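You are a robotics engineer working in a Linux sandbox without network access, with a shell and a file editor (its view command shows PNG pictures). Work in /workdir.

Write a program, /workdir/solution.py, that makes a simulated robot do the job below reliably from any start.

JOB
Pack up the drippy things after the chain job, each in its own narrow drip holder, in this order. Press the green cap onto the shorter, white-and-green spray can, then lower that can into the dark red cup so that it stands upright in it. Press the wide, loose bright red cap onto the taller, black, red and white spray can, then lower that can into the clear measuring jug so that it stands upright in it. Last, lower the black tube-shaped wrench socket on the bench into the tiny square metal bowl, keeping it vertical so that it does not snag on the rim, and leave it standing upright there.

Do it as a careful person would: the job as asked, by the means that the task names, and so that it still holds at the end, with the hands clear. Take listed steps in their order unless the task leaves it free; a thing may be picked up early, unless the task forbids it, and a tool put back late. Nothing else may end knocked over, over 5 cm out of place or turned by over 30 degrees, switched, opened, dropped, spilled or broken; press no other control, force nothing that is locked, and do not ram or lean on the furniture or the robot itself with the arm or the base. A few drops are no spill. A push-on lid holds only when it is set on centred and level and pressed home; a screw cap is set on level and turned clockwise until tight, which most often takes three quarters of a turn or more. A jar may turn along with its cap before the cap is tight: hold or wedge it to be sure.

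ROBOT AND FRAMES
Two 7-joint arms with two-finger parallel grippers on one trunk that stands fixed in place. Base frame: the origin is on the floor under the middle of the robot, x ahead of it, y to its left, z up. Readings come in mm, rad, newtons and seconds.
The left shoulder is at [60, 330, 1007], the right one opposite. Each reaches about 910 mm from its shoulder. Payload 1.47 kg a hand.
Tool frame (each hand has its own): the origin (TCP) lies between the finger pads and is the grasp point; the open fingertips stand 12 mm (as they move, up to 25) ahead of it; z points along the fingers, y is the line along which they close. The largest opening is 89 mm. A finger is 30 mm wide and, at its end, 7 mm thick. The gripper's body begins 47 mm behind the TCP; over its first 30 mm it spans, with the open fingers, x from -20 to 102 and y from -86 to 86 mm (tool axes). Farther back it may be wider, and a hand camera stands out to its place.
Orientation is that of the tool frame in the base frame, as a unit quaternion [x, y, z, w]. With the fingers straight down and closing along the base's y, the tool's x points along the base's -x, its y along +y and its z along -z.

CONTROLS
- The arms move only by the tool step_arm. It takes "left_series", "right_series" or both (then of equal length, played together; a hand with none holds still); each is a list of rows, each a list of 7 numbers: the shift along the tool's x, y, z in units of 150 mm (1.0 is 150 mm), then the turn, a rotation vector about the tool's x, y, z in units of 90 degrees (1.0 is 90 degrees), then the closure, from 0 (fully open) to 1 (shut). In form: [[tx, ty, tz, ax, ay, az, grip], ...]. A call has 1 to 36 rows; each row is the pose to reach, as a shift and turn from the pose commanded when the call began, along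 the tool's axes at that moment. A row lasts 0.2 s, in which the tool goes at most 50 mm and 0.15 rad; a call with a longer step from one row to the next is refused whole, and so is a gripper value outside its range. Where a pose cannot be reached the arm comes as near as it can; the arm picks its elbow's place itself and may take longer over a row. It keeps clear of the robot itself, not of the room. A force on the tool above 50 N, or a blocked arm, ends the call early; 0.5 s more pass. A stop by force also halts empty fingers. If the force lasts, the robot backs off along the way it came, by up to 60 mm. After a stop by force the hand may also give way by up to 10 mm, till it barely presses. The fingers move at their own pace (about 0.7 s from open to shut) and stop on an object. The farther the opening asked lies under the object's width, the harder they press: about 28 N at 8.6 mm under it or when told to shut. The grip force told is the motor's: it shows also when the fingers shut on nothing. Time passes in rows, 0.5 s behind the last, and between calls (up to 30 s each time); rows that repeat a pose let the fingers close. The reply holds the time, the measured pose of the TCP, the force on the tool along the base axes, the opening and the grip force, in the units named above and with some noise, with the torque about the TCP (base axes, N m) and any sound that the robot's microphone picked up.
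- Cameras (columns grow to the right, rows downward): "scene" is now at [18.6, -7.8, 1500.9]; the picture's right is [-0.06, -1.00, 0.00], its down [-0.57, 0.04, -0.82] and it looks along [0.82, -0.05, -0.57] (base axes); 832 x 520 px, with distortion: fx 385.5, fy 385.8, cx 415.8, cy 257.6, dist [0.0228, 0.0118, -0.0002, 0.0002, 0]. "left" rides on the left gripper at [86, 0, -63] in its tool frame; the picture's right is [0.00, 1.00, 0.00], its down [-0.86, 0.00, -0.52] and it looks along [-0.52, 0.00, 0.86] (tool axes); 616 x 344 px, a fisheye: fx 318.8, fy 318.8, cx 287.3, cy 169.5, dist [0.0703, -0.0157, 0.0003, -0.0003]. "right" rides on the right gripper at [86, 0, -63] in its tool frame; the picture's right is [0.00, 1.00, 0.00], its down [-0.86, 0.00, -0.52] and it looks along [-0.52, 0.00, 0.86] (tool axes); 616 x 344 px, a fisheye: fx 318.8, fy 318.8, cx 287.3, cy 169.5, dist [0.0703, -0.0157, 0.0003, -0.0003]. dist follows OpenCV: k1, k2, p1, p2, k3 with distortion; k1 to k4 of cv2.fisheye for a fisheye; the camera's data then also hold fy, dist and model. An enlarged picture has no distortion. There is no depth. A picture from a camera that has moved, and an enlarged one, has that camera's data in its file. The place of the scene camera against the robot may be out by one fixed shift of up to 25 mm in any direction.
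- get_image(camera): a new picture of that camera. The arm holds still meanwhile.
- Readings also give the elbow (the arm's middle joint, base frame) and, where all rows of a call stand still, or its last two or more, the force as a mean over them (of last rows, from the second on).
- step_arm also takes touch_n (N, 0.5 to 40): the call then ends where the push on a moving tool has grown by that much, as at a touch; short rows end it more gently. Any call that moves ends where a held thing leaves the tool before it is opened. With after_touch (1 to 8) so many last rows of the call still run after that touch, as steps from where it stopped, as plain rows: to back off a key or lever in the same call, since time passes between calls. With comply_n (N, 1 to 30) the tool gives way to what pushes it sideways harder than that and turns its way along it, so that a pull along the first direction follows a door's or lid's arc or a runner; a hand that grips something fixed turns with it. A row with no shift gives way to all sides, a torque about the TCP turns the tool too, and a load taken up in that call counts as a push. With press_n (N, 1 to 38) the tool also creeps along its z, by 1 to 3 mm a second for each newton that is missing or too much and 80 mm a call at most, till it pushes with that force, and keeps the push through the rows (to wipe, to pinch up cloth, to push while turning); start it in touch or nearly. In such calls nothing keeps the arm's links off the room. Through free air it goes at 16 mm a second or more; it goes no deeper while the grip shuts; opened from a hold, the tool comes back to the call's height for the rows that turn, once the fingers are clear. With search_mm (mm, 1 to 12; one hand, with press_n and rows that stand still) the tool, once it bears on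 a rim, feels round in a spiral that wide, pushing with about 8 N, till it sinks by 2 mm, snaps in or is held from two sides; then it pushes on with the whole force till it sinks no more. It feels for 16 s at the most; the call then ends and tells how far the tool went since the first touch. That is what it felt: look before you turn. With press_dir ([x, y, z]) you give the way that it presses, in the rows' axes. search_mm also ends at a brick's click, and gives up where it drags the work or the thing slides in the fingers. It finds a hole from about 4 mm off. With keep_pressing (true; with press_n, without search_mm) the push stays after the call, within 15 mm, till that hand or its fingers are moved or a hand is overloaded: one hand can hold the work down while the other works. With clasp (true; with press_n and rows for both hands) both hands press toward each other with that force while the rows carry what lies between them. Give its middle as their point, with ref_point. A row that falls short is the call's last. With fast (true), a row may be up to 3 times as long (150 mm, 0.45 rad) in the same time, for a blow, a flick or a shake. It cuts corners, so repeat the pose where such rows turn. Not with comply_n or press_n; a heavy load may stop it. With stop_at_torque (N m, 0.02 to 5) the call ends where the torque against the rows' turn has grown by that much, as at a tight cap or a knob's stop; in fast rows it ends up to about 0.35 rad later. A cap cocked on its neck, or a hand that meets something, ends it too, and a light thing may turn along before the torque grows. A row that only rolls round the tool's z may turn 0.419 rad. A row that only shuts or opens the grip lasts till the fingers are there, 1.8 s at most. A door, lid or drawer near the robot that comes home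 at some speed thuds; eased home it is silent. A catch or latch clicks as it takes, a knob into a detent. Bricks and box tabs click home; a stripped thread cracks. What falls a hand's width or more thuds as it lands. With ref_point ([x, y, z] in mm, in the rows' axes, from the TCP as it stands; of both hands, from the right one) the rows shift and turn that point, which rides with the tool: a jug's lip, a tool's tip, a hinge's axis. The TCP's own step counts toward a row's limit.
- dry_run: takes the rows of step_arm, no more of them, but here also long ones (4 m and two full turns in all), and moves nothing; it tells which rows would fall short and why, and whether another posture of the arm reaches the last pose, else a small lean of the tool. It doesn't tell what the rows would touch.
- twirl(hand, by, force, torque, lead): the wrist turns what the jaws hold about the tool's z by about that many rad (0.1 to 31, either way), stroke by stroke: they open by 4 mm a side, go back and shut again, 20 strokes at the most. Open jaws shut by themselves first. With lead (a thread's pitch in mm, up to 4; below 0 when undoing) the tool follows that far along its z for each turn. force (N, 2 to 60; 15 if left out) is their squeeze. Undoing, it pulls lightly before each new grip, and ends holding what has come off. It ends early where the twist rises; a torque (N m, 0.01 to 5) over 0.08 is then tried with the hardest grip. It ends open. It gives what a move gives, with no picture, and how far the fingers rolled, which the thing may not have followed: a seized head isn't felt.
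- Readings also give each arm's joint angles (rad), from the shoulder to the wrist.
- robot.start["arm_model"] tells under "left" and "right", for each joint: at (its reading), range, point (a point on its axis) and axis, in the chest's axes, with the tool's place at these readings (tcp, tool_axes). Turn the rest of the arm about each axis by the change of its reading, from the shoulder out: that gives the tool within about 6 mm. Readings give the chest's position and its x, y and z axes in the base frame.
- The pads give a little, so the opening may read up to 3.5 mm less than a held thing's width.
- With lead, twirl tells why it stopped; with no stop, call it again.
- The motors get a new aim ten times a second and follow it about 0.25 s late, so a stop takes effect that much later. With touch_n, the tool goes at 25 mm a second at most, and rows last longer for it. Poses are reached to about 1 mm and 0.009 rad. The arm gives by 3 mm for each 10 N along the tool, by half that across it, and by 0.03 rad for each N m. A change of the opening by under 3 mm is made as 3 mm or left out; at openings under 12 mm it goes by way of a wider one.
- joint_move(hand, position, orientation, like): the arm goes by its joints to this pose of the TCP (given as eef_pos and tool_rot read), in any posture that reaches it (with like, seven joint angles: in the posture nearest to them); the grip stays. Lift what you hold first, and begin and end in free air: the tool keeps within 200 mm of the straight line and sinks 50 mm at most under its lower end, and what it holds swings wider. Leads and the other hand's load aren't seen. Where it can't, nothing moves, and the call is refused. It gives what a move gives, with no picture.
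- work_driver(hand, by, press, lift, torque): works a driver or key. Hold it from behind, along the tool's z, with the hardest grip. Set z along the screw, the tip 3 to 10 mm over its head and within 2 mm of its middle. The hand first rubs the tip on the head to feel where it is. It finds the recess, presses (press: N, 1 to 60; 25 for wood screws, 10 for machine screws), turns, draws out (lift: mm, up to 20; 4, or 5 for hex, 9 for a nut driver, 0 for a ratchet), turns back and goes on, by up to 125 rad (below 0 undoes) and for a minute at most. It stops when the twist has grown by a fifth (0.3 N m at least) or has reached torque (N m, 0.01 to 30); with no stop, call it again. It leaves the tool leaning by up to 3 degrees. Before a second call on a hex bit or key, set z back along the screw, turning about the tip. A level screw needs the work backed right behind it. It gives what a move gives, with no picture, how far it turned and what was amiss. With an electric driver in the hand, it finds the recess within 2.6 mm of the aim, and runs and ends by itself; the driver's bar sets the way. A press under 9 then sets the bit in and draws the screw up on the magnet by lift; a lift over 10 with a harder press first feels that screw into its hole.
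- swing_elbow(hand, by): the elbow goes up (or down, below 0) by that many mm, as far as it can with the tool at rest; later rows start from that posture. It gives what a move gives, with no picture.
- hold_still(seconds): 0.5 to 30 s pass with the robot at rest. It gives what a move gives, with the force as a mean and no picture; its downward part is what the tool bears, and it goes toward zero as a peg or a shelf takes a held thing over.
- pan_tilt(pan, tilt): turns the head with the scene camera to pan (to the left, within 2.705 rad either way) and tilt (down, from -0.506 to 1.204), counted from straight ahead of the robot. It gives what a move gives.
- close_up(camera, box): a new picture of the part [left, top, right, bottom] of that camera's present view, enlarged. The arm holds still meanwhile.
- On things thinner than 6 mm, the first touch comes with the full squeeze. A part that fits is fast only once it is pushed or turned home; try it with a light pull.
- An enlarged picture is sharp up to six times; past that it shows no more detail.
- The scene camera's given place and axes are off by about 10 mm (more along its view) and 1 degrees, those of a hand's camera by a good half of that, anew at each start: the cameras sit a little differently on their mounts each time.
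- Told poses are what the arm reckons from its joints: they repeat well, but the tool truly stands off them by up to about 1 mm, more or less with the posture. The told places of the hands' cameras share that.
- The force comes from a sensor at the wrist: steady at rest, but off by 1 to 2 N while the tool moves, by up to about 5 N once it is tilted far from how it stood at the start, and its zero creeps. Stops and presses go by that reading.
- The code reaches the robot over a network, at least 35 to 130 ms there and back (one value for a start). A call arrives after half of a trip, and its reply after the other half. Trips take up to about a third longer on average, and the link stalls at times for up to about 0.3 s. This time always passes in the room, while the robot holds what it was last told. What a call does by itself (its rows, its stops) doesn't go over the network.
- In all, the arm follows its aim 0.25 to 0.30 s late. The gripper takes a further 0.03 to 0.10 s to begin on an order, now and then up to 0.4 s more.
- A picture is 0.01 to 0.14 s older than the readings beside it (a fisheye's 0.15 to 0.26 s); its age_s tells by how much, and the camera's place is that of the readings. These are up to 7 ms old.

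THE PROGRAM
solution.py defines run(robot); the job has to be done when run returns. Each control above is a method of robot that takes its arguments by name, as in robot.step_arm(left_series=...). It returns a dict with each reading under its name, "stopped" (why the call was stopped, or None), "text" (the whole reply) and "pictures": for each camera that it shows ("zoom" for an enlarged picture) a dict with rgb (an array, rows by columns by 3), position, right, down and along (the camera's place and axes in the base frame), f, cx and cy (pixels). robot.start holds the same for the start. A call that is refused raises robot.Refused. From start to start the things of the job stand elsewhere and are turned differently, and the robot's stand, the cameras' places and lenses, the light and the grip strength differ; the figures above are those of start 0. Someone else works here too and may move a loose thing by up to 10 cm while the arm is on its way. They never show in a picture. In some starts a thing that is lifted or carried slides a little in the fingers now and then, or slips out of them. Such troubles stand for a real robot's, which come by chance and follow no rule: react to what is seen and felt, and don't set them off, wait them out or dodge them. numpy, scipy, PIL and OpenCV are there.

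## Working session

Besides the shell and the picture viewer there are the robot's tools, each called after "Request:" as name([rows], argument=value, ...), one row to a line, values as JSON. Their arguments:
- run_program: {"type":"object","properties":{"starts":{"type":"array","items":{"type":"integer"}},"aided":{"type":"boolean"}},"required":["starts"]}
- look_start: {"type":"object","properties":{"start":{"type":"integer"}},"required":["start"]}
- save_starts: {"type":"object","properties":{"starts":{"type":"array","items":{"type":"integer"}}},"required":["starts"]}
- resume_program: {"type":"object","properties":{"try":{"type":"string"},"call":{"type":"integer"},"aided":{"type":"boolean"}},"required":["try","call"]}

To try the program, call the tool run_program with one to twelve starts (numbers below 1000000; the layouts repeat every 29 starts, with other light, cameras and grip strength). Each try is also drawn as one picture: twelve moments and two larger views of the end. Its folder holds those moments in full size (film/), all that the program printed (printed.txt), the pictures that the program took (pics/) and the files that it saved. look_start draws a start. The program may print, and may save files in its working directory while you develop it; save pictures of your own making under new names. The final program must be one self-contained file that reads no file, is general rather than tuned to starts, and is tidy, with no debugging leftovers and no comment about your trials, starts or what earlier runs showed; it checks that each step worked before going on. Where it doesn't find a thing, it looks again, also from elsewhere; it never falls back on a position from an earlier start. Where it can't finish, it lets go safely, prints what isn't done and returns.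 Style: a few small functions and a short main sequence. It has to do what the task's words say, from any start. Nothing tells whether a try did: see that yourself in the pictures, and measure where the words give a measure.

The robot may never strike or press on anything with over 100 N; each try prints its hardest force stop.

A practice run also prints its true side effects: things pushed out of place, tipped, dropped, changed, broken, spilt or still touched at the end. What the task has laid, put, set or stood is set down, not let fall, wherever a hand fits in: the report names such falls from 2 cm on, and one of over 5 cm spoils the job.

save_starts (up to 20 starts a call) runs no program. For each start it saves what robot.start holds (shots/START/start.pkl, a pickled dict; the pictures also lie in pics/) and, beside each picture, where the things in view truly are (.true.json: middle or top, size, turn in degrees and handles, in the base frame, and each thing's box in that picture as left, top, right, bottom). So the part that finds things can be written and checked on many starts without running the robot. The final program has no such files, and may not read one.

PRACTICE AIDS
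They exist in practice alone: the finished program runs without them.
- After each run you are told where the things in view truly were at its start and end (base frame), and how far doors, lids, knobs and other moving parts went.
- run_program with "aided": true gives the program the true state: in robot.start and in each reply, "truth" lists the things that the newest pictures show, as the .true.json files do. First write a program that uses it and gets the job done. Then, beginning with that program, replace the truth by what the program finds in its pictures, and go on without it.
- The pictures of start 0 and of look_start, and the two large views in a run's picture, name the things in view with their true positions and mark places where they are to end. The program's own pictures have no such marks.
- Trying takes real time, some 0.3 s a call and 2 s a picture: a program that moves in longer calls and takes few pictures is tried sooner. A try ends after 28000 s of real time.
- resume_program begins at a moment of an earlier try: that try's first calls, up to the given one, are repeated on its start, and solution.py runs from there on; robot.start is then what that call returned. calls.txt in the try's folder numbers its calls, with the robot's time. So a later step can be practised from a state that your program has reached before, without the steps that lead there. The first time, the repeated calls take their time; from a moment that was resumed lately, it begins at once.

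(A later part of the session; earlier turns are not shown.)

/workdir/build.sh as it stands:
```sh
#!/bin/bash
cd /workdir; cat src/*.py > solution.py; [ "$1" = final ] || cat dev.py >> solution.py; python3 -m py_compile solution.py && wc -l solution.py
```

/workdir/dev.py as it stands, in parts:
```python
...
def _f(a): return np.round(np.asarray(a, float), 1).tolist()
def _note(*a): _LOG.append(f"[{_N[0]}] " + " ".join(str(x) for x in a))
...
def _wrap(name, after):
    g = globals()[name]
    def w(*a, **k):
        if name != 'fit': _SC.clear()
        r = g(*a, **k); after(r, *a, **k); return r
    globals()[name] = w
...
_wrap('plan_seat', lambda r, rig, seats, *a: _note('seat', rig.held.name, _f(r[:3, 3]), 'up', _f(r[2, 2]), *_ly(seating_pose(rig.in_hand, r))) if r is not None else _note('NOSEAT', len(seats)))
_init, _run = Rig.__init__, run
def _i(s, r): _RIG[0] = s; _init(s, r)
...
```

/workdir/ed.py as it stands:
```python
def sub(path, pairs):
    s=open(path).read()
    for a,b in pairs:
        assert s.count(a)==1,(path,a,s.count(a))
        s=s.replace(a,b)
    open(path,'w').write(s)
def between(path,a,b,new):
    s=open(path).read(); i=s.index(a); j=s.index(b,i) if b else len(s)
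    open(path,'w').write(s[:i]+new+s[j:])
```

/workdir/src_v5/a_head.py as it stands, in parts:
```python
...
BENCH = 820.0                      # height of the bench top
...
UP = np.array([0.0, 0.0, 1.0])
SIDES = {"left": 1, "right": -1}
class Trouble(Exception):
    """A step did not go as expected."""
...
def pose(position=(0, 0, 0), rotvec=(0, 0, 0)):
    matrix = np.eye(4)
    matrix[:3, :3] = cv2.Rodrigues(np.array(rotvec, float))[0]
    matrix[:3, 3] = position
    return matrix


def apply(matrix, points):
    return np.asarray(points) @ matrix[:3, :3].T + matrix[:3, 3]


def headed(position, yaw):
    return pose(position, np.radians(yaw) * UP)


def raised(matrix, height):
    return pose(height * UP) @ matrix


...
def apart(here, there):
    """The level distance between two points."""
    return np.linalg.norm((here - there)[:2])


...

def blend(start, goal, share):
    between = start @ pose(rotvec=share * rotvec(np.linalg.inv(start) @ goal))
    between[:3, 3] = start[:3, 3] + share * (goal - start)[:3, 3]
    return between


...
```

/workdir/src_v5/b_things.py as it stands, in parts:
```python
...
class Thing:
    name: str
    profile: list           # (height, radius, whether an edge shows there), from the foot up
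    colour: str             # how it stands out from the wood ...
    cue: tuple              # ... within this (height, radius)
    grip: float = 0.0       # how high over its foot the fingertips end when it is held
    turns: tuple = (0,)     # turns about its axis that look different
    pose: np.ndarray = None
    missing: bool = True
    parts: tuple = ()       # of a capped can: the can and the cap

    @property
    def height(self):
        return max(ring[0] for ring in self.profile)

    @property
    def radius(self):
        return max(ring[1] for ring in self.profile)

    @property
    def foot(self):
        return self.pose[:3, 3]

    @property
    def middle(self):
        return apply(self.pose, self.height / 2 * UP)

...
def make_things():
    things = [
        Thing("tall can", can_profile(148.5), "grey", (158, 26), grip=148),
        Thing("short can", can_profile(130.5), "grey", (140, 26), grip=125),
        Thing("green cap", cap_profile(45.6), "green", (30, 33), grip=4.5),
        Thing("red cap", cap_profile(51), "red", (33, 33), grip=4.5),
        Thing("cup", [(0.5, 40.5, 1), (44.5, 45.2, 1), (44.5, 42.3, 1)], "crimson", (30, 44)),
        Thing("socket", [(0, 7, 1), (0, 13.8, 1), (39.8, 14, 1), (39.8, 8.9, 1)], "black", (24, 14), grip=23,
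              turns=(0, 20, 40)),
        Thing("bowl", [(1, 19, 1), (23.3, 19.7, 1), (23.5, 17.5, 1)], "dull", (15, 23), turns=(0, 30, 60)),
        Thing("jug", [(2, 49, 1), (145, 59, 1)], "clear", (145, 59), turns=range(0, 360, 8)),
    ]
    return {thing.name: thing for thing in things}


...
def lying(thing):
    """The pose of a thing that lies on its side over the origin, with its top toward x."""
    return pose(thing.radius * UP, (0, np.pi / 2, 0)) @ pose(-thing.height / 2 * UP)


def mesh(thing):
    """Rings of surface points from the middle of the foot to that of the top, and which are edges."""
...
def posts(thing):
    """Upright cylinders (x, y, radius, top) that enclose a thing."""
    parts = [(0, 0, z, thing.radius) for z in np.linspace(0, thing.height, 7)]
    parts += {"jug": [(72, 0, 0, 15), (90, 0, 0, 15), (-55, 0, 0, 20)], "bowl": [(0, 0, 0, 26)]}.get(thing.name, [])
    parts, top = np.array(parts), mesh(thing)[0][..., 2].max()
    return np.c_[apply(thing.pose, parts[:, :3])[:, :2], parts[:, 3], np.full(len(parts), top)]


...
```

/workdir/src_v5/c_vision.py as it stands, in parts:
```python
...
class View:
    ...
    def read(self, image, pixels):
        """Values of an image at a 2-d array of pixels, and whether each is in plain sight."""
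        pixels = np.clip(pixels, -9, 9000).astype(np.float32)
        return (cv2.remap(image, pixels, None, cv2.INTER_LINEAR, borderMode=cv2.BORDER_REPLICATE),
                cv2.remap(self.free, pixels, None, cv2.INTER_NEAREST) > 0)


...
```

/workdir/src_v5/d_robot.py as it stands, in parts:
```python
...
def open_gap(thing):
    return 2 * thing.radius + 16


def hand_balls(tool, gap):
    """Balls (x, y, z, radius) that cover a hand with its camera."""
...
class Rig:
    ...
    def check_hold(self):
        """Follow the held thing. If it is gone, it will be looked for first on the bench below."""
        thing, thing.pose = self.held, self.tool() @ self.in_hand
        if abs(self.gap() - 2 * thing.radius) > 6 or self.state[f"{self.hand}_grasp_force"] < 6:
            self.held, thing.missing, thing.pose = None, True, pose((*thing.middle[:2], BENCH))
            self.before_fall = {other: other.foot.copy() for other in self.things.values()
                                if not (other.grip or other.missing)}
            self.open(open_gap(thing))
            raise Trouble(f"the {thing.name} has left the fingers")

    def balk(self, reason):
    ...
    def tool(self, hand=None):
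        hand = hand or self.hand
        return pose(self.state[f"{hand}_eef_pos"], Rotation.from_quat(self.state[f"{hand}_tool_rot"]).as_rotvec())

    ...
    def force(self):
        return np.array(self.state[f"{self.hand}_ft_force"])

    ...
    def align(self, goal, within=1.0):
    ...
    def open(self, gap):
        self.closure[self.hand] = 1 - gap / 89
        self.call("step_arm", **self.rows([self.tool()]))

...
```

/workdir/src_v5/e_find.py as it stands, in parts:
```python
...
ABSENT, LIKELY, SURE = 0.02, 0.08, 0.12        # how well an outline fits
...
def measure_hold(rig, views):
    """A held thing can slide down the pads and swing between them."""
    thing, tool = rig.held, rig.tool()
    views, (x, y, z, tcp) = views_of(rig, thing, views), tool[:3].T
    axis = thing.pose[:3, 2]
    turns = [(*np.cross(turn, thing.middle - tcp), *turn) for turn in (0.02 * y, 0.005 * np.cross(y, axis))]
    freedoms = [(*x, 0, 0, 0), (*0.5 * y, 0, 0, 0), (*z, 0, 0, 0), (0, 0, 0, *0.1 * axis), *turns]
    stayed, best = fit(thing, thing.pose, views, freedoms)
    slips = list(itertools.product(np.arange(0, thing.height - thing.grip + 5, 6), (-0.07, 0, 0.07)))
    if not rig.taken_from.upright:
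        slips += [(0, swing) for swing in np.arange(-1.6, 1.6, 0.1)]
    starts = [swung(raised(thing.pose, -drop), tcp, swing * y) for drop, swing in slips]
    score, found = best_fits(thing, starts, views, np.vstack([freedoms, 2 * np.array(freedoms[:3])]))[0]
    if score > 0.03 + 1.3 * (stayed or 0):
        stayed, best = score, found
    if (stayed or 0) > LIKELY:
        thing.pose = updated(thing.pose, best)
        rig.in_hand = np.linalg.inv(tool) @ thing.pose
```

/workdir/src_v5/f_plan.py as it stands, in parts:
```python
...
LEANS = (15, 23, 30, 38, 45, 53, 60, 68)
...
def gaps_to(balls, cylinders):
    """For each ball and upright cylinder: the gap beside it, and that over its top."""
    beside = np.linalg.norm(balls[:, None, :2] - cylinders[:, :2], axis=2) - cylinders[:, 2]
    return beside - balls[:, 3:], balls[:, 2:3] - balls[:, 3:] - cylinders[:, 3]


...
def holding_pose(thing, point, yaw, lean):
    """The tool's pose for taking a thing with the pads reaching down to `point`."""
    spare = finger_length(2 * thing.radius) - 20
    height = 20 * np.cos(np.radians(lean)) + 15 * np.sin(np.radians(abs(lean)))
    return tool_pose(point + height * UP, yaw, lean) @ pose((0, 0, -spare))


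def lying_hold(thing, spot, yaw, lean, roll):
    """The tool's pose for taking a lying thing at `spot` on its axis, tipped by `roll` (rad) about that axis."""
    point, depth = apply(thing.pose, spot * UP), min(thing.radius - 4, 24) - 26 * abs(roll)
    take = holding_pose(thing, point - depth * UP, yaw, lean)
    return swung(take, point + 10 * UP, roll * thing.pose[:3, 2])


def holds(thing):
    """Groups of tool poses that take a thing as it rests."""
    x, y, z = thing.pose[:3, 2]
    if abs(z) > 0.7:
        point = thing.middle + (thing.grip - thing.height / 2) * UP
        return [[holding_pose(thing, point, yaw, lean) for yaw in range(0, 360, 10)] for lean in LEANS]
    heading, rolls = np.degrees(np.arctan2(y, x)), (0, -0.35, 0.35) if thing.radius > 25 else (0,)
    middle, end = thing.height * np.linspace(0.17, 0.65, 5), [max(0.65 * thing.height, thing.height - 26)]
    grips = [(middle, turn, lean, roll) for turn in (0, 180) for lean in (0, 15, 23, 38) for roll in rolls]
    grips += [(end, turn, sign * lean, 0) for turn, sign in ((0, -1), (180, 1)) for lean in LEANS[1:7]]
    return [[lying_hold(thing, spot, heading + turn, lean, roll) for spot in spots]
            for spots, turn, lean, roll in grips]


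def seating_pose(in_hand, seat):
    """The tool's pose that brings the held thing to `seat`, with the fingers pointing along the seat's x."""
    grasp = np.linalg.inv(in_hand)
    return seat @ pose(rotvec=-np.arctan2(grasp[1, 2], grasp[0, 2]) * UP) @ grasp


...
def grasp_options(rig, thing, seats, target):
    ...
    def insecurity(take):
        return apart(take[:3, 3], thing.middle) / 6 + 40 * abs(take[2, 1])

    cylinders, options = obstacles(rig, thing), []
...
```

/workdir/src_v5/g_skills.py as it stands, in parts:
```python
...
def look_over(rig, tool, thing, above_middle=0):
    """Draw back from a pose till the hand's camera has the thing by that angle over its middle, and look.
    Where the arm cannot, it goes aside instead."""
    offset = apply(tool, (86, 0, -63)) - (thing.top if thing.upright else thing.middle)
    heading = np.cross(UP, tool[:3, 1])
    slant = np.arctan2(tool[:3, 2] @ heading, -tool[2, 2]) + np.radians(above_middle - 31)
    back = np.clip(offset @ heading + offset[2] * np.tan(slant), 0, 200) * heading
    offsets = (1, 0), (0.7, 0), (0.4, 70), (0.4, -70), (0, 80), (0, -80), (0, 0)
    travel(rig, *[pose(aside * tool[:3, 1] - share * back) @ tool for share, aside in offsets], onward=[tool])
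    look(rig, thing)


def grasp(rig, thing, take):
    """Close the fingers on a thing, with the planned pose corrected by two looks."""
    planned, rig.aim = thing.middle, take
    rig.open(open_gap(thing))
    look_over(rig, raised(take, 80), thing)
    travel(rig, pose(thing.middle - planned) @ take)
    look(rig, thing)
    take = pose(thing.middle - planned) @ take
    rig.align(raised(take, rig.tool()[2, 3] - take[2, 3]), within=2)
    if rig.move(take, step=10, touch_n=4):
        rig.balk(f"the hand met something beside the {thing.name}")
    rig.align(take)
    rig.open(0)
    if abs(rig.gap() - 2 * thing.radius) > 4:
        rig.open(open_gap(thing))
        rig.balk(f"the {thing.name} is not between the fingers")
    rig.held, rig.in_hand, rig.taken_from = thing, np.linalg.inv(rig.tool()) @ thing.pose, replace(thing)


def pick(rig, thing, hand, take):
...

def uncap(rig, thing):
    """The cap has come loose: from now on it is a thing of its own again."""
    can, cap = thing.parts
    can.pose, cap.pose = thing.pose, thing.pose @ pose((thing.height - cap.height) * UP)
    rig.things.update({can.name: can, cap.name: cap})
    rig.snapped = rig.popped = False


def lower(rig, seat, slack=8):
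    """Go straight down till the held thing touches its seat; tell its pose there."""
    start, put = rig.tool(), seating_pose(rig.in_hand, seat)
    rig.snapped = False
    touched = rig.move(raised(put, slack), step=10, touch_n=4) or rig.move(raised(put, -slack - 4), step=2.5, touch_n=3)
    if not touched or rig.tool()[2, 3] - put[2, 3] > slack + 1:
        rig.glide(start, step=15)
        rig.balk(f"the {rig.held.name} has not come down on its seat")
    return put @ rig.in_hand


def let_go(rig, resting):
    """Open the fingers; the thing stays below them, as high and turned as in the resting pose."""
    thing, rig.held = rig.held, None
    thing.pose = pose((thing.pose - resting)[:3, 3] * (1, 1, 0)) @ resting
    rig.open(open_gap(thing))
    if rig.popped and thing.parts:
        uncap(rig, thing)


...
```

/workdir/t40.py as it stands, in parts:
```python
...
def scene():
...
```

```bash
cd /workdir; cat > /tmp/e1.py <<'EOF'
import sys; sys.path.insert(0,'/workdir')
from ed import *
sub('src/b_things.py', [
('''    grip: float = 0.0       # how high over its foot the fingertips end when it is held
''','''    grip: float = 0.0       # how high over its foot the fingers end when it is held from above ...
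    waist: float = 0.0      # ... and when it is held from the side, if its holder is low enough for that
'''),
('"grey", (140, 26), grip=125),','"grey", (140, 26), grip=125, waist=80),'),
('''    @property
    def is_cap(self):''','''    @property
    def peak(self):
        """The height of its highest point, however it rests."""
        return mesh(self)[0][..., 2].max()

    @property
    def is_cap(self):'''),
('''    parts, top = np.array(parts), mesh(thing)[0][..., 2].max()
    return np.c_[apply(thing.pose, parts[:, :3])[:, :2], parts[:, 3], np.full(len(parts), top)]''',
'''    parts = np.array(parts)
    return np.c_[apply(thing.pose, parts[:, :3])[:, :2], parts[:, 3], np.full(len(parts), thing.peak)]'''),
])
sub('src/a_head.py', [
('''def blend(start, goal, share):''','''def is_level(tool):
    return abs(tool[2, 2]) < 0.2


def blend(start, goal, share):'''),
])
sub('src/d_robot.py', [
('''            self.held, thing.missing, thing.pose = None, True, pose((*thing.middle[:2], BENCH))
            self.before_fall = {other: other.foot.copy() for other in self.things.values()
                                if not (other.grip or other.missing)}
            self.open(open_gap(thing))
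            raise Trouble(f"the {thing.name} has left the fingers")
''','''            thing.missing, thing.pose = True, pose((*thing.middle[:2], BENCH))
            self.note_holders()
            self.release()
            raise Trouble(f"the {thing.name} has left the fingers")

    def note_holders(self):
        """Remember where the holders stood, as a thing that falls or slides down may knock them."""
        self.before_fall = {thing: thing.foot.copy() for thing in self.things.values()
                            if not (thing.grip or thing.missing)}

    def release(self):
        """Open the fingers. A cap that has come loose is from now on a thing of its own again."""
        thing, self.held = self.held, None
        self.open(open_gap(thing))
        if self.popped and thing.parts:
            can, cap = thing.parts
            can.pose, cap.pose = thing.pose, thing.pose @ pose((thing.height - cap.height) * UP)
            can.missing = cap.missing = thing.missing
            self.things.update({can.name: can, cap.name: cap})
            self.snapped = self.popped = False
'''),
])
sub('src/e_find.py', [
('''    slips = list(itertools.product(np.arange(0, thing.height - thing.grip + 5, 6), (-0.07, 0, 0.07)))
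''','''    swings = (0,) if is_level(tool) else (-0.07, 0, 0.07)
    slips = list(itertools.product(np.arange(0, thing.peak - tcp[2] + 32, 6), swings))
'''),
('''    if (stayed or 0) > LIKELY:
        thing.pose = updated''','''    if (stayed or 0) > LIKELY:
        if thing.foot[2] - best[2, 3] > 20:
            rig.note_holders()
        thing.pose = updated'''),
])
between('src/f_plan.py', 'def holds(thing):', 'def seating_pose', '''def palm_clears(thing, take):
    balls = hand_balls(np.linalg.inv(thing.pose) @ take, open_gap(thing))
    return np.maximum(*gaps_to(balls, np.array([(0, 0, thing.radius, thing.height)]))).min() > 4


def lying_holds(thing):
    """Groups of tool poses that take a lying thing, a capped can always short of its cap."""
    heading, rolls = np.degrees(np.arctan2(*thing.pose[1::-1, 2])), (0, -0.35, 0.35) if thing.radius > 25 else (0,)
    spots = np.linspace(0.2, 0.65, 5) * (thing.parts[0] if thing.parts else thing).height
    grips = [(spots, turn, lean, roll) for turn in (0, 180) for lean in (0, 15, 23, 38) for roll in rolls]
    grips += [(spots[-1:], turn, sign * lean, 0) for turn, sign in ((0, -1), (180, 1)) for lean in LEANS[1:7]]
    groups = [[lying_hold(thing, spot, heading + turn, lean, roll) for spot in places]
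              for places, turn, lean, roll in grips]
    return [[take for take in group if palm_clears(thing, take)] for group in groups]


def holds(thing):
    """Groups of tool poses that take a thing as it rests."""
    if abs(thing.pose[2, 2]) < 0.7:
        return lying_holds(thing)
    grips = [(thing.grip, lean) for lean in LEANS] + [(thing.waist, lean) for lean in (83, 90) if thing.waist]
    return [[holding_pose(thing, thing.middle + (height - thing.height / 2) * UP, yaw, lean)
             for yaw in range(0, 360, 10)] for height, lean in grips]


''')
sub('src/f_plan.py', [
('''        return apart(take[:3, 3], thing.middle) / 6 + 40 * abs(take[2, 1])
''','''        return apart(take[:3, 3], thing.middle) / 6 + 40 * abs(take[2, 1]) + 45 * (not is_level(take))
'''),
])
between('src/g_skills.py', 'def uncap(rig, thing):', 'def lower(', '')
sub('src/g_skills.py', [
('''    Where the arm cannot, it goes aside instead."""''','''    It goes aside instead where the arm cannot, or where a thing held from the side fills the view."""'''),
('''    offsets = (1, 0), (0.7, 0), (0.4, 70), (0.4, -70), (0, 80), (0, -80), (0, 0)
''','''    offsets = [(1, 0), (0.7, 0), (0.4, 70), (0.4, -70), (0, 80), (0, -80), (0, 0)]
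    if rig.held and is_level(tool):
        offsets = [(share, aside * SIDES[rig.hand]) for aside in (-140, 170) for share in (0.3, 0)] + offsets
'''),
('''    """Close the fingers on a thing, with the planned pose corrected by two looks."""''',
'''    """Close the fingers on a thing, with the planned pose corrected by two looks; tell the empty hand's force."""'''),
('''    take = pose(thing.middle - planned) @ take
    rig.align(raised(take, rig.tool()''','''    take, empty = pose(thing.middle - planned) @ take, rig.force()
    rig.align(raised(take, rig.tool()'''),
('''np.linalg.inv(rig.tool()) @ thing.pose, replace(thing)
''','''np.linalg.inv(rig.tool()) @ thing.pose, replace(thing)
    return empty
'''),
('''    grasp(rig, thing, take)
    take, empty, deep = rig.tool(), rig.force(), np.linalg.inv(rig.in_hand)
''','''    empty = grasp(rig, thing, take)
    take, deep = rig.tool(), np.linalg.inv(rig.in_hand)
'''),
('''    thing, rig.held = rig.held, None
    thing.pose = pose((thing.pose - resting)[:3, 3] * (1, 1, 0)) @ resting
    rig.open(open_gap(thing))
    if rig.popped and thing.parts:
        uncap(rig, thing)
''','''    rig.held.pose = pose((rig.held.pose - resting)[:3, 3] * (1, 1, 0)) @ resting
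    rig.release()
'''),
])
sub('dev.py', [("_init, _run = Rig", "_wrap('grasp', lambda r, rig, th, *a: setattr(rig, '_empty', r))\n_wrap('pick', lambda r, rig, th, *a: _note('weight', th.name, _f((rig._empty - rig.force())[2])))\n_init, _run = Rig")])
EOF
python3 /tmp/e1.py && ./build.sh && (time python3 t40.py src)
```

```text
1399 solution.py
['NONE', 'lay left spot 32 lean 23', 'lay right spot 86 lean 23', 'lay right spot 103 lean 23', 'stand left spot 104 lean 23', None]
33 NONE 6 lay 11 62
[((646, -36), -45), ((752, 143), 58), ((799, -178), -88), ((657, -194), -132), ((790, -99), -74), ((800, -169), 126)]
real	1m2.739s
user	1m48.730s
sys	0m0.171s
```

```bash
cd /workdir; time python3 t40.py src_v5 x
```

```text
['NONE', 'stand left spot 114 lean 20', 'stand right spot 114 lean 20', 'lay right spot 30 lean 25', 'stand right spot 114 lean 20', 'stand left spot 150 lean 53']
6 NONE 1 lay 1 13
[((646, -36), -45)]
real	0m13.610s
user	0m25.514s
sys	0m0.144s
```

```bash
cd /workdir; python3 - <<'EOF'
from ed import *
sub('src/f_plan.py', [('np.linspace(0.2, 0.65, 5) * (thing.parts[0] if thing.parts else thing).height','np.linspace(0.17, 0.65, 5) * thing.height')])
EOF
./build.sh; time python3 t40.py src
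```

```text
1399 solution.py
['NONE', 'stand right spot 115 lean 30', 'lay right spot 72 lean 23', 'lay right spot 93 lean 15', 'stand left spot 93 lean 0', None]
33 NONE 6 lay 10 65
[((646, -36), -45), ((752, 143), 58), ((799, -178), -88), ((657, -194), -132), ((790, -99), -74), ((800, -169), 126)]
real	1m5.693s
user	1m59.045s
sys	0m0.112s
```

```bash
cd /workdir; sed -i 's/thing.height)\]))).min() > 4/thing.height)]))).min() > 2.5/' src/f_plan.py; ./build.sh; cat > /tmp/t.py <<'EOF'
import sys; sys.argv=['x','src']
exec(open('/workdir/t40.py').read().split("if __name__")[0])
rig=scene(); c=rig.things['short can']; c.pose=headed((700,0,820),0)@lying(c)
def pg(thing,take):
    balls = hand_balls(np.linalg.inv(thing.pose) @ take, open_gap(thing))
    return np.maximum(*gaps_to(balls, np.array([(0, 0, thing.radius, thing.height)]))).min()
for lean in (0,15,23,30,38,45):
    print(lean,[round(pg(c,lying_hold(c,88,0,lean,r)),1) for r in (0,.35,-.35)], round(pg(c,lying_hold(c,114,0,-lean,0)),1))
for n in ('socket','red cap'):
    c=rig.things[n]; c.pose=headed((700,0,820),0)@lying(c); print(n,[len(g) for g in holds(c)])
EOF
python3 /tmp/t.py; time python3 t40.py src
```

```text
1399 solution.py
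0 [np.float64(7.2), np.float64(3.7), np.float64(3.7)] 7.2
15 [np.float64(7.0), np.float64(3.6), np.float64(3.6)] 7.0
23 [np.float64(7.0), np.float64(3.6), np.float64(3.6)] 7.0
30 [np.float64(7.0), np.float64(3.6), np.float64(3.6)] 7.0
38 [np.float64(-0.4), np.float64(3.6), np.float64(3.6)] 2.2
45 [np.float64(-12.5), np.float64(-4.8), np.float64(-4.8)] -3.4
socket [5, 5, 5, 5, 5, 5, 5, 5, 1, 1, 1, 1, 1, 1, 1, 1, 1, 1, 1, 1]
red cap [5, 5, 5, 5, 5, 5, 5, 5, 5, 0, 5, 5, 5, 5, 5, 5, 5, 5, 5, 5, 5, 1, 5, 5, 1, 1, 1, 1, 1, 1, 1, 1, 1, 1, 1, 1]
['NONE', 'stand right spot 115 lean 30', 'lay right spot 72 lean 23', 'lay right spot 93 lean 15', 'stand left spot 93 lean 0', None]
33 NONE 1 lay 7 244
[((646, -36), -45)]
real	4m4.804s
user	7m3.212s
sys	0m0.134s
```

Request:
run_program(starts=[5,103,116,205,212,215,216,218,220,0,14,22], aided=true)

```text
start 5: the program ran to its end; ended at 314 s after 246 calls; force stops 0; side effects: none; picture: runs/034_start5/film.png
truly, at the start (base frame, mm): chain lube can middle [649.0, 153.0, 901.0], turned -177.0 degrees; dark red parts cup middle [688.0, 43.0, 843.0], turned 101.0 degrees; spray can middle [643.0, -524.0, 909.0], turned -127.0 degrees; measuring jug middle [574.0, -123.0, 892.0], turned -90.0 degrees; extra-large impact socket middle [574.0, 152.0, 840.0], turned -63.0 degrees; float bowl middle [620.0, 230.0, 832.0], turned 132.0 degrees
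truly, at the end (base frame, mm): chain lube can middle [689.0, 43.0, 905.0], turned 133.0 degrees; dark red parts cup middle [688.0, 43.0, 843.0], turned 101.0 degrees; spray can middle [575.0, -108.0, 913.0], turned -86.0 degrees; measuring jug middle [574.0, -123.0, 892.0], turned -90.0 degrees; extra-large impact socket middle [620.0, 229.0, 844.0], turned -54.0 degrees; float bowl middle [620.0, 230.0, 832.0], turned 133.0 degrees
truly, parts that move: right workbench drawer slides from 0 (shut) to 545 (open) mm: 0 at the start, 0 to 0 on the way, 0 at the end; left workbench drawer slides from 0 (shut) to 545 (open) mm: 0 at the start, 0 to 0 on the way, 0 at the end

start 103: the program ran to its end; ended at 630 s after 480 calls; force stops 0; side effects: none; picture: runs/034_start103/film.png
truly, at the start (base frame, mm): chain lube can middle [530.0, 232.0, 901.0], turned -127.0 degrees; dark red parts cup middle [812.0, 97.0, 843.0], turned -149.0 degrees; spray can middle [674.0, -277.0, 909.0], turned -91.0 degrees; measuring jug middle [636.0, 10.0, 892.0], turned 84.0 degrees; extra-large impact socket middle [657.0, 147.0, 840.0], turned 9.0 degrees; float bowl middle [526.0, -164.0, 832.0], turned -143.0 degrees
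truly, at the end (base frame, mm): chain lube can middle [813.0, 97.0, 905.0], turned -131.0 degrees; dark red parts cup middle [812.0, 97.0, 843.0], turned -149.0 degrees; spray can middle [636.0, -6.0, 913.0], turned -62.0 degrees; measuring jug middle [636.0, 10.0, 892.0], turned 83.0 degrees; extra-large impact socket middle [526.0, -165.0, 844.0], turned -124.0 degrees; float bowl middle [526.0, -164.0, 832.0], turned -143.0 degrees
truly, parts that move: right workbench drawer slides from 0 (shut) to 545 (open) mm: 0 at the start, 0 to 0 on the way, 0 at the end; left workbench drawer slides from 0 (shut) to 545 (open) mm: 0 at the start, 0 to 0 on the way, 0 at the end
the bowl is not where it was
the bowl is not where it was
the bowl is not where it was
the socket has not come down on its seat
the hand does not get there
the socket has not come down on its seat
the socket has not come down on its seat
the socket has not come down on its seat
the socket has not come down on its seat
the socket has not come down on its seat
the socket has not come down on its seat
the socket has not come down on its seat
the socket has not come down on its seat

start 116: the program ran to its end; ended at 411 s after 310 calls; force stops 0; side effects: none; picture: runs/034_start116/film.png
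truly, at the start (base frame, mm): chain lube can middle [652.0, 153.0, 901.0], turned 60.0 degrees; dark red parts cup middle [795.0, 74.0, 843.0], turned -77.0 degrees; spray can middle [671.0, -512.0, 909.0], turned -25.0 degrees; measuring jug middle [601.0, -143.0, 892.0], turned -105.0 degrees; extra-large impact socket middle [563.0, 190.0, 840.0], turned -53.0 degrees; float bowl middle [651.0, 15.0, 832.0], turned 157.0 degrees
truly, at the end (base frame, mm): chain lube can middle [796.0, 75.0, 905.0], turned 53.0 degrees; dark red parts cup middle [795.0, 74.0, 843.0], turned -76.0 degrees; spray can middle [606.0, -129.0, 913.0], turned 14.0 degrees; measuring jug middle [601.0, -143.0, 892.0], turned -105.0 degrees; extra-large impact socket middle [652.0, 15.0, 844.0], turned -62.0 degrees; float bowl middle [651.0, 15.0, 832.0], turned 157.0 degrees
truly, parts that move: right workbench drawer slides from 0 (shut) to 545 (open) mm: 0 at the start, 0 to 0 on the way, 0 at the end; left workbench drawer slides from 0 (shut) to 545 (open) mm: 0 at the start, 0 to 0 on the way, 0 at the end
the green cap has left the fingers
the red cap has not come along

start 205: the program ran to its end; ended at 326 s after 247 calls; force stops 0; side effects: none; picture: runs/034_start205/film.png
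truly, at the start (base frame, mm): chain lube can middle [678.0, 142.0, 901.0], turned 93.0 degrees; dark red parts cup middle [838.0, 90.0, 843.0], turned 134.0 degrees; spray can middle [639.0, -520.0, 909.0], turned 51.0 degrees; measuring jug middle [567.0, -153.0, 892.0], turned -20.0 degrees; extra-large impact socket middle [502.0, 112.0, 840.0], turned 66.0 degrees; float bowl middle [695.0, 59.0, 832.0], turned -31.0 degrees
truly, at the end (base frame, mm): chain lube can middle [838.0, 89.0, 905.0], turned 103.0 degrees; dark red parts cup middle [838.0, 90.0, 843.0], turned 134.0 degrees; spray can middle [554.0, -148.0, 913.0], turned 91.0 degrees; measuring jug middle [567.0, -153.0, 892.0], turned -20.0 degrees; extra-large impact socket middle [694.0, 59.0, 844.0], turned 76.0 degrees; float bowl middle [695.0, 59.0, 832.0], turned -31.0 degrees
truly, parts that move: right workbench drawer slides from 0 (shut) to 545 (open) mm: 0 at the start, 0 to 0 on the way, 0 at the end; left workbench drawer slides from 0 (shut) to 545 (open) mm: 0 at the start, 0 to 0 on the way, 0 at the end

start 212: the program ran to its end; ended at 625 s after 488 calls; force stops 0; side effects: none; picture: runs/034_start212/film.png
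truly, at the start (base frame, mm): chain lube can middle [630.0, 215.0, 901.0], turned -79.0 degrees; dark red parts cup middle [769.0, 90.0, 843.0], turned 176.0 degrees; spray can middle [558.0, -502.0, 909.0], turned -134.0 degrees; measuring jug middle [587.0, -155.0, 892.0], turned 162.0 degrees; extra-large impact socket middle [508.0, 323.0, 840.0], turned 12.0 degrees; float bowl middle [646.0, 1.0, 832.0], turned -93.0 degrees
truly, at the end (base frame, mm): chain lube can middle [769.0, 90.0, 905.0], turned -114.0 degrees; dark red parts cup middle [769.0, 90.0, 843.0], turned 176.0 degrees; spray can middle [558.0, -502.0, 909.0], turned -134.0 degrees; measuring jug middle [587.0, -155.0, 892.0], turned 162.0 degrees; extra-large impact socket middle [508.0, 323.0, 840.0], turned 12.0 degrees; float bowl middle [646.0, 1.0, 832.0], turned -93.0 degrees; lid middle [551.0, -350.0, 846.0], turned 169.0 degrees
truly, parts that move: left workbench drawer slides from 0 (shut) to 545 (open) mm: 0 at the start, 0 to 0 on the way, 0 at the end; right workbench drawer slides from 0 (shut) to 545 (open) mm: 0 at the start, 0 to 0 on the way, 0 at the end
the red cap has left the fingers
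the red cap has left the fingers
the red cap is not where it was
the red cap has not come down on its seat
the red cap has not come down on its seat
the red cap has not come down on its seat
the red cap has not come down on its seat
the red cap has not come down on its seat
the red cap has not come down on its seat
the red cap has not come down on its seat
the red cap has not come down on its seat
the red cap has not come down on its seat
the red cap has not come down on its seat
the red cap has not come down on its seat
the red cap has not come down on its seat
the red cap has not come down on its seat
the red cap has not come down on its seat
the red cap has not come down on its seat
not done: red cap to tall can
not done: tall can to jug
not done: socket to bowl

start 215: the program ran to its end; ended at 328 s after 236 calls; force stops 0; side effects: none; picture: runs/034_start215/film.png
truly, at the start (base frame, mm): chain lube can middle [535.0, 277.0, 901.0], turned 2.0 degrees; dark red parts cup middle [672.0, 98.0, 843.0], turned -25.0 degrees; spray can middle [599.0, -440.0, 909.0], turned -73.0 degrees; measuring jug middle [586.0, -86.0, 892.0], turned -2.0 degrees; extra-large impact socket middle [573.0, 192.0, 840.0], turned 152.0 degrees; float bowl middle [493.0, 126.0, 832.0], turned 72.0 degrees
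truly, at the end (base frame, mm): chain lube can middle [671.0, 98.0, 905.0], turned -18.0 degrees; dark red parts cup middle [672.0, 98.0, 843.0], turned -25.0 degrees; spray can middle [572.0, -86.0, 913.0], turned -32.0 degrees; measuring jug middle [586.0, -86.0, 892.0], turned -2.0 degrees; extra-large impact socket middle [493.0, 126.0, 844.0], turned 153.0 degrees; float bowl middle [493.0, 126.0, 832.0], turned 72.0 degrees
truly, parts that move: right workbench drawer slides from 0 (shut) to 545 (open) mm: 0 at the start, 0 to 0 on the way, 0 at the end; left workbench drawer slides from 0 (shut) to 545 (open) mm: 0 at the start, 0 to 0 on the way, 0 at the end

start 216: the program ran to its end; ended at 401 s after 301 calls; force stops 0; side effects: none; picture: runs/034_start216/film.png
truly, at the start (base frame, mm): chain lube can middle [589.0, 438.0, 901.0], turned 7.0 degrees; dark red parts cup middle [781.0, 109.0, 843.0], turned 8.0 degrees; spray can middle [697.0, -422.0, 909.0], turned -2.0 degrees; measuring jug middle [555.0, -101.0, 892.0], turned -12.0 degrees; extra-large impact socket middle [791.0, 23.0, 840.0], turned 69.0 degrees; float bowl middle [523.0, 155.0, 832.0], turned 95.0 degrees
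truly, at the end (base frame, mm): chain lube can middle [782.0, 108.0, 905.0], turned -33.0 degrees; dark red parts cup middle [781.0, 109.0, 843.0], turned 8.0 degrees; spray can middle [541.0, -98.0, 913.0], turned 39.0 degrees; measuring jug middle [555.0, -101.0, 892.0], turned -12.0 degrees; extra-large impact socket middle [522.0, 155.0, 844.0], turned 34.0 degrees; float bowl middle [523.0, 155.0, 832.0], turned 95.0 degrees
truly, parts that move: left workbench drawer slides from 0 (shut) to 545 (open) mm: 0 at the start, 0 to 0 on the way, 0 at the end; right workbench drawer slides from 0 (shut) to 545 (open) mm: 0 at the start, 0 to 0 on the way, 0 at the end
the green cap has left the fingers

start 218: the program ran to its end; ended at 372 s after 275 calls; force stops 0; side effects: none; picture: runs/034_start218/film.png
truly, at the start (base frame, mm): chain lube can middle [502.0, 258.0, 901.0], turned 54.0 degrees; dark red parts cup middle [784.0, 11.0, 843.0], turned -91.0 degrees; spray can middle [720.0, -232.0, 909.0], turned 38.0 degrees; measuring jug middle [586.0, -229.0, 892.0], turned 95.0 degrees; extra-large impact socket middle [553.0, 109.0, 840.0], turned 12.0 degrees; float bowl middle [648.0, 143.0, 832.0], turned 82.0 degrees
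truly, at the end (base frame, mm): chain lube can middle [782.0, 12.0, 905.0], turned 24.0 degrees; dark red parts cup middle [784.0, 11.0, 843.0], turned -91.0 degrees; spray can middle [588.0, -244.0, 913.0], turned 38.0 degrees; measuring jug middle [586.0, -229.0, 892.0], turned 95.0 degrees; extra-large impact socket middle [647.0, 144.0, 844.0], turned 12.0 degrees; float bowl middle [648.0, 143.0, 832.0], turned 82.0 degrees; lid middle [588.0, -244.0, 997.0], turned -60.0 degrees
truly, parts that move: right workbench drawer slides from 0 (shut) to 545 (open) mm: 0 at the start, 0 to 0 on the way, 0 at the end; left workbench drawer slides from 0 (shut) to 545 (open) mm: 0 at the start, 0 to 0 on the way, 0 at the end
the tall can has not come along

start 220: the program ran to its end; ended at 327 s after 248 calls; force stops 0; side effects: none; picture: runs/034_start220/film.png
truly, at the start (base frame, mm): chain lube can middle [683.0, 305.0, 901.0], turned -33.0 degrees; dark red parts cup middle [801.0, 143.0, 843.0], turned -144.0 degrees; spray can middle [697.0, -207.0, 909.0], turned 80.0 degrees; measuring jug middle [637.0, -53.0, 892.0], turned 170.0 degrees; extra-large impact socket middle [594.0, 234.0, 840.0], turned -47.0 degrees; float bowl middle [620.0, 65.0, 832.0], turned -76.0 degrees
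truly, at the end (base frame, mm): chain lube can middle [801.0, 142.0, 905.0], turned -77.0 degrees; dark red parts cup middle [801.0, 143.0, 843.0], turned -144.0 degrees; spray can middle [652.0, -53.0, 913.0], turned 90.0 degrees; measuring jug middle [637.0, -53.0, 892.0], turned 170.0 degrees; extra-large impact socket middle [619.0, 65.0, 844.0], turned -66.0 degrees; float bowl middle [620.0, 65.0, 832.0], turned -76.0 degrees
truly, parts that move: left workbench drawer slides from 0 (shut) to 545 (open) mm: 0 at the start, 0 to 0 on the way, 0 at the end; right workbench drawer slides from 0 (shut) to 545 (open) mm: 0 at the start, 0 to 0 on the way, 0 at the end

start 0: the program ran to its end; ended at 324 s after 249 calls; force stops 0; side effects: none; picture: runs/034_start0/film.png
truly, at the start (base frame, mm): chain lube can middle [652.0, 153.0, 901.0], turned 60.0 degrees; dark red parts cup middle [795.0, 74.0, 843.0], turned -77.0 degrees; spray can middle [671.0, -512.0, 909.0], turned -25.0 degrees; measuring jug middle [601.0, -143.0, 892.0], turned -105.0 degrees; extra-large impact socket middle [563.0, 190.0, 840.0], turned -53.0 degrees; float bowl middle [651.0, 15.0, 832.0], turned 157.0 degrees
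truly, at the end (base frame, mm): chain lube can middle [795.0, 74.0, 905.0], turned 50.0 degrees; dark red parts cup middle [795.0, 74.0, 843.0], turned -76.0 degrees; spray can middle [606.0, -127.0, 913.0], turned 16.0 degrees; measuring jug middle [601.0, -143.0, 892.0], turned -105.0 degrees; extra-large impact socket middle [651.0, 15.0, 844.0], turned -73.0 degrees; float bowl middle [651.0, 15.0, 832.0], turned 157.0 degrees
truly, parts that move: right workbench drawer slides from 0 (shut) to 545 (open) mm: 0 at the start, 0 to 0 on the way, 0 at the end; left workbench drawer slides from 0 (shut) to 545 (open) mm: 0 at the start, 0 to 0 on the way, 0 at the end

start 14: the program ran to its end; ended at 334 s after 249 calls; force stops 0; side effects: none; picture: runs/034_start14/film.png
truly, at the start (base frame, mm): chain lube can middle [637.0, 202.0, 901.0], turned -46.0 degrees; dark red parts cup middle [809.0, 11.0, 843.0], turned -7.0 degrees; spray can middle [725.0, -323.0, 909.0], turned -131.0 degrees; measuring jug middle [552.0, -241.0, 892.0], turned 93.0 degrees; extra-large impact socket middle [485.0, 95.0, 840.0], turned 14.0 degrees; float bowl middle [526.0, 32.0, 832.0], turned -44.0 degrees
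truly, at the end (base frame, mm): chain lube can middle [809.0, 11.0, 905.0], turned -111.0 degrees; dark red parts cup middle [809.0, 11.0, 843.0], turned -7.0 degrees; spray can middle [554.0, -256.0, 913.0], turned -119.0 degrees; measuring jug middle [552.0, -241.0, 892.0], turned 93.0 degrees; extra-large impact socket middle [527.0, 32.0, 844.0], turned 24.0 degrees; float bowl middle [526.0, 32.0, 832.0], turned -44.0 degrees; lid middle [554.0, -256.0, 997.0], turned -5.0 degrees
truly, parts that move: left workbench drawer slides from 0 (shut) to 545 (open) mm: 0 at the start, 0 to 0 on the way, 0 at the end; right workbench drawer slides from 0 (shut) to 545 (open) mm: 0 at the start, 0 to 0 on the way, 0 at the end

start 22: the program ran to its end; ended at 349 s after 281 calls; force stops 0; side effects: none; picture: runs/034_start22/film.png
truly, at the start (base frame, mm): chain lube can middle [611.0, 383.0, 901.0], turned 173.0 degrees; dark red parts cup middle [882.0, 85.0, 843.0], turned 177.0 degrees; spray can middle [649.0, -529.0, 909.0], turned -21.0 degrees; measuring jug middle [566.0, -176.0, 892.0], turned -105.0 degrees; extra-large impact socket middle [720.0, -27.0, 840.0], turned 78.0 degrees; float bowl middle [650.0, 81.0, 832.0], turned 87.0 degrees
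truly, at the end (base frame, mm): chain lube can middle [887.0, 92.0, 905.0], turned 113.0 degrees; dark red parts cup middle [886.0, 91.0, 843.0], turned 178.0 degrees; spray can middle [572.0, -163.0, 913.0], turned 19.0 degrees; measuring jug middle [566.0, -176.0, 892.0], turned -105.0 degrees; extra-large impact socket middle [650.0, 81.0, 844.0], turned 87.0 degrees; float bowl middle [650.0, 81.0, 832.0], turned 87.0 degrees
truly, parts that move: left workbench drawer slides from 0 (shut) to 545 (open) mm: 0 at the start, 0 to 0 on the way, 0 at the end; right workbench drawer slides from 0 (shut) to 545 (open) mm: 0 at the start, 0 to 0 on the way, 0 at the end; degreaser spray trigger turns from 0 (shut) to 20 (open) degrees: -0 at the start, -0 to -0 on the way, -0 at the end
the short can has not come down on its seat
the short can has not come down on its seat
the short can has not come down on its seat
```

```bash
cd /workdir; grep -n "red cap" runs/034_start212/log.txt | head -3; awk '/plan red cap/{f=1} f' runs/034_start212/log.txt | grep -v "find \(cup\|socket\|bowl\|jug\|short\)" | cut -c1-200 | head -70
```

```text
4:[37] find red cap  ([589.8, -369.4, 820.0], 0.0) [0.22] err [-0.2, 0.6, -0.5] truetilt 0
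27:[77] find red cap  ([589.9, -369.4, 820.0], 0.0) [0.38] err [-0.1, 0.6, -0.5] truetilt 0
46:[116] find red cap  ([590.1, -369.5, 820.0], 0.0) [0.38] err [0.1, 0.5, -0.5] truetilt 0
[117] plan red cap [589.6, -369.3, 850.2] right lean 30.0 yaw -20.0
[122] find red cap  ([589.8, -369.6, 820.0], 0.0) [0.33] err [-0.2, 0.4, -0.5] truetilt 0
[126] find red cap  ([589.4, -369.6, 820.0], 0.0) [0.31] err [-0.6, 0.4, -0.5] truetilt 0
[132] hold red cap [0.24, 0.25, 0.23, 0.2] grip [-0.6, 0.7, 30.2] tilt 0.0 err [-0.9, 0.2, -0.7] truetilt 0
[132] weight red cap 0.2
[133] seat red cap [557.3, -501.1, 967.5] up 1.0 lean 29.8 yaw -20.3
[134] step_arm t 184.3 right [559.0, -399.6, 991.6] F [0.0, 0.5, 0.1] gap 0.0   the held thing left the tool; the commanded pose is now the  []
[135] TROUBLE the red cap has left the fingers
[169] find tall can  ([557.3, -501.1, 820.0], 0.0) [0.17] err [-0.7, 0.9, 0.5] truetilt 0
[169] find red cap  ([599.9, -362.1, 820.0], 0.0) [-0.03, 0.22, 0.19, 0.07] err [-0.1, 0.9, -0.5] truetilt 0
[170] plan red cap [599.4, -362.0, 850.2] right lean 30.0 yaw -10.0
[175] find red cap  ([599.8, -362.2, 820.0], 0.0) [0.31] err [-0.2, 0.8, -0.5] truetilt 0
[179] find red cap  ([599.6, -362.3, 820.0], 0.0) [0.31] err [-0.4, 0.7, -0.5] truetilt 0
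[185] hold red cap [0.22, 0.24, 0.23, 0.2] grip [-0.8, 0.2, 30.3] tilt 0.0 err [-0.2, 0.2, 0.2] truetilt 0
[185] weight red cap 0.0
[186] seat red cap [557.3, -501.1, 967.5] up 1.0 lean 30.1 yaw -19.5
[187] step_arm t 261.0 right [556.6, -405.3, 1026.7] F [0.0, 0.0, 0.3] gap 0.0   the held thing left the tool; the commanded pose is now the thud []
[188] TROUBLE the red cap has left the fingers
[222] find tall can  ([557.5, -501.2, 820.0], 0.0) [0.14] err [-0.5, 0.8, 0.5] truetilt 0
[222] find red cap  ([704.2, -510.6, 869.9], 179.0) [-0.04, 0.25, 0.21, 0.11] err [1.0, -0.1, -1.6] truetilt 180 axis [-0.0, 0.0, -1.0]
[223] NOPLAN red cap 858
[224] plan red cap [703.8, -509.4, 848.0] right lean 53.0 yaw -80.0
[229] find red cap  ([703.0, -512.4, 820.0], 0.0) [0.08, 0.13] err [-0.0, -2.4, -0.5] truetilt 180 axis [0.0, 0.0, 1.0]
[229] TROUBLE the red cap is not where it was
[234] find tall can  ([557.1, -501.0, 820.0], 0.0) [0.16] err [-0.9, 1.0, 0.5] truetilt 0
[234] find red cap  ([704.9, -512.2, 820.0], 0.0) [0.3] err [1.9, -2.2, -0.5] truetilt 180 axis [0.0, 0.0, 1.0]
[235] plan red cap [704.6, -511.8, 850.2] right lean 30.0 yaw -60.0
[240] find red cap  ([702.2, -509.8, 820.0], 0.0) [0.22] err [-0.8, 0.2, -0.5] truetilt 180 axis [0.0, 0.0, 1.0]
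[244] find red cap  ([701.9, -509.3, 820.0], 0.0) [0.11, -0.06] err [-1.1, 0.7, -0.5] truetilt 180 axis [0.0, 0.0, 1.0]
[250] hold red cap [0.14, 0.23, 0.18, 0.17] grip [0.9, -0.6, 25.2] tilt 3.6 err [-1.4, 1.4, 5.3] truetilt 180 axis [-0.0, 0.1, 1.0]
[250] weight red cap 0.4
[251] seat red cap [557.1, -501.0, 967.5] up 1.0 lean 26.3 yaw -20.2
[255] hold red cap [0.06, 0.13, 0.12, 0.11] grip [0.1, -1.5, 24.8] tilt 1.9 err [-2.6, 0.5, 5.5] truetilt 176 axis [-0.0, 0.0, 1.0]
[255] find tall can  ([557.3, -501.3, 820.0], 0.0) [0.21] err [-0.7, 0.7, 0.5] truetilt 0
[259] hold red cap [0.14, 0.19, 0.18, 0.18] grip [-0.2, -1.8, 24.9] tilt 0.2 err [-1.9, 1.5, 5.6] truetilt 175 axis [-0.0, 0.0, 1.0]
[259] find tall can  ([557.3, -501.3, 820.0], 0.0) [0.18] err [-0.7, 0.7, 0.5] truetilt 0
[261] step_arm t 373.2 right [558.9, -502.6, 1029.8] F [-0.1, -0.2, 0.5] gap 64.9   the force on the tool changed by as much as was asked; the   []
[262] TROUBLE the red cap has not come down on its seat
[265] find tall can  ([557.4, -501.4, 820.0], 0.0) [0.23] err [-0.6, 0.6, 0.5] truetilt 0
[266] seat red cap [557.4, -501.4, 967.5] up 1.0 lean 24.5 yaw -70.2
[270] hold red cap [0.14, 0.22, 0.21, 0.2] grip [0.6, -1.4, 25.0] tilt 0.2 err [-1.5, 2.7, 5.2] truetilt 175 axis [0.0, -0.0, 1.0]
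[270] find tall can  ([557.4, -501.4, 820.0], 0.0) [0.22] err [-0.6, 0.6, 0.5] truetilt 0
[274] hold red cap [0.17, 0.2, 0.2, 0.19] grip [1.1, -1.3, 25.1] tilt 0.2 err [-1.1, 2.3, 5.3] truetilt 175 axis [0.0, 0.0, 1.0]
[274] find tall can  ([557.4, -501.4, 820.0], 0.0) [0.18] err [-0.6, 0.6, 0.5] truetilt 0
[276] step_arm t 385.2 right [558.5, -502.7, 1029.7] F [0.0, 0.1, 0.8] gap 64.9   the force on the tool changed by as much as was asked; the   []
[277] TROUBLE the red cap has not come down on its seat
[280] find tall can  ([557.4, -501.5, 820.0], 0.0) [0.21] err [-0.6, 0.5, 0.5] truetilt 0
[281] seat red cap [557.4, -501.5, 967.5] up 1.0 lean 24.9 yaw 49.7
[285] hold red cap [0.01, 0.16, 0.16, 0.13] grip [0.5, -0.3, 26.6] tilt 2.5 err [-0.1, -0.5, 4.4] truetilt 175 axis [0.0, 0.0, 1.0]
[285] find tall can  ([557.4, -501.4, 820.0], 0.0) [0.19] err [-0.6, 0.6, 0.5] truetilt 0
[289] hold red cap [0.09, 0.21, 0.19, 0.11] grip [0.1, 0.3, 27.2] tilt 2.2 err [-0.0, -0.4, 3.0] truetilt 178 axis [0.0, 0.0, 1.0]
[289] find tall can  ([557.4, -501.4, 820.0], 0.0) [0.18] err [-0.6, 0.6, 0.5] truetilt 0
[291] step_arm t 400.6 right [557.5, -502.0, 1029.1] F [0.1, 0.0, 0.6] gap 64.9   the force on the tool changed by as much as was asked; the   []
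[292] TROUBLE the red cap has not come down on its seat
[295] find tall can  ([557.5, -501.5, 820.0], 0.0) [0.23] err [-0.5, 0.5, 0.5] truetilt 0
[296] seat red cap [557.5, -501.5, 967.5] up 1.0 lean 29.7 yaw -130.2
[301] hold red cap [0.19, 0.2, 0.19, 0.18] grip [0.1, 0.6, 27.3] tilt 0.5 err [-0.3, 0.6, 2.9] truetilt 180 axis [-0.0, -0.0, 1.0]
[301] find tall can  ([557.4, -501.3, 820.0], 0.0) [0.19] err [-0.6, 0.7, 0.5] truetilt 0
[305] hold red cap [0.19, 0.19, 0.19, 0.18] grip [0.1, 0.8, 27.3] tilt 0.6 err [-0.0, 1.3, 3.2] truetilt 180 axis [-0.0, -0.0, 1.0]
[305] find tall can  ([557.4, -501.4, 820.0], 0.0) [0.19] err [-0.6, 0.6, 0.5] truetilt 0
[307] step_arm t 419.8 right [558.1, -500.9, 1029.0] F [0.2, -0.2, 0.6] gap 64.9   the force on the tool changed by as much as was asked; the   []
[308] TROUBLE the red cap has not come down on its seat
[311] find tall can  ([557.5, -501.5, 820.0], 0.0) [0.22] err [-0.5, 0.5, 0.5] truetilt 0
[312] seat red cap [557.5, -501.5, 967.5] up 1.0 lean 30.5 yaw 9.8
[316] hold red cap [0.11, 0.13, 0.12, 0.11] grip [-0.2, 0.8, 27.4] tilt 0.3 err [-0.1, 0.5, 2.2] truetilt 180 axis [0.0, -0.0, 1.0]
[316] find tall can  ([557.5, -501.4, 820.0], 0.0) [0.16] err [-0.5, 0.6, 0.5] truetilt 0
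[320] hold red cap [0.08, 0.15, 0.12, 0.11] grip [-0.7, 0.7, 27.1] tilt 2.0 err [-0.2, 0.7, 2.9] truetilt 179 axis [-0.0, -0.0, 1.0]
[320] find tall can  ([557.4, -501.4, 820.0], 0.0) [0.18] err [-0.6, 0.6, 0.5] truetilt 0
[322] step_arm t 436.6 right [556.9, -501.9, 1029.2] F [0.2, 0.2, 0.4] gap 64.9   the force on the tool changed by as much as was asked; the   []
[323] TROUBLE the red cap has not come down on its seat
```

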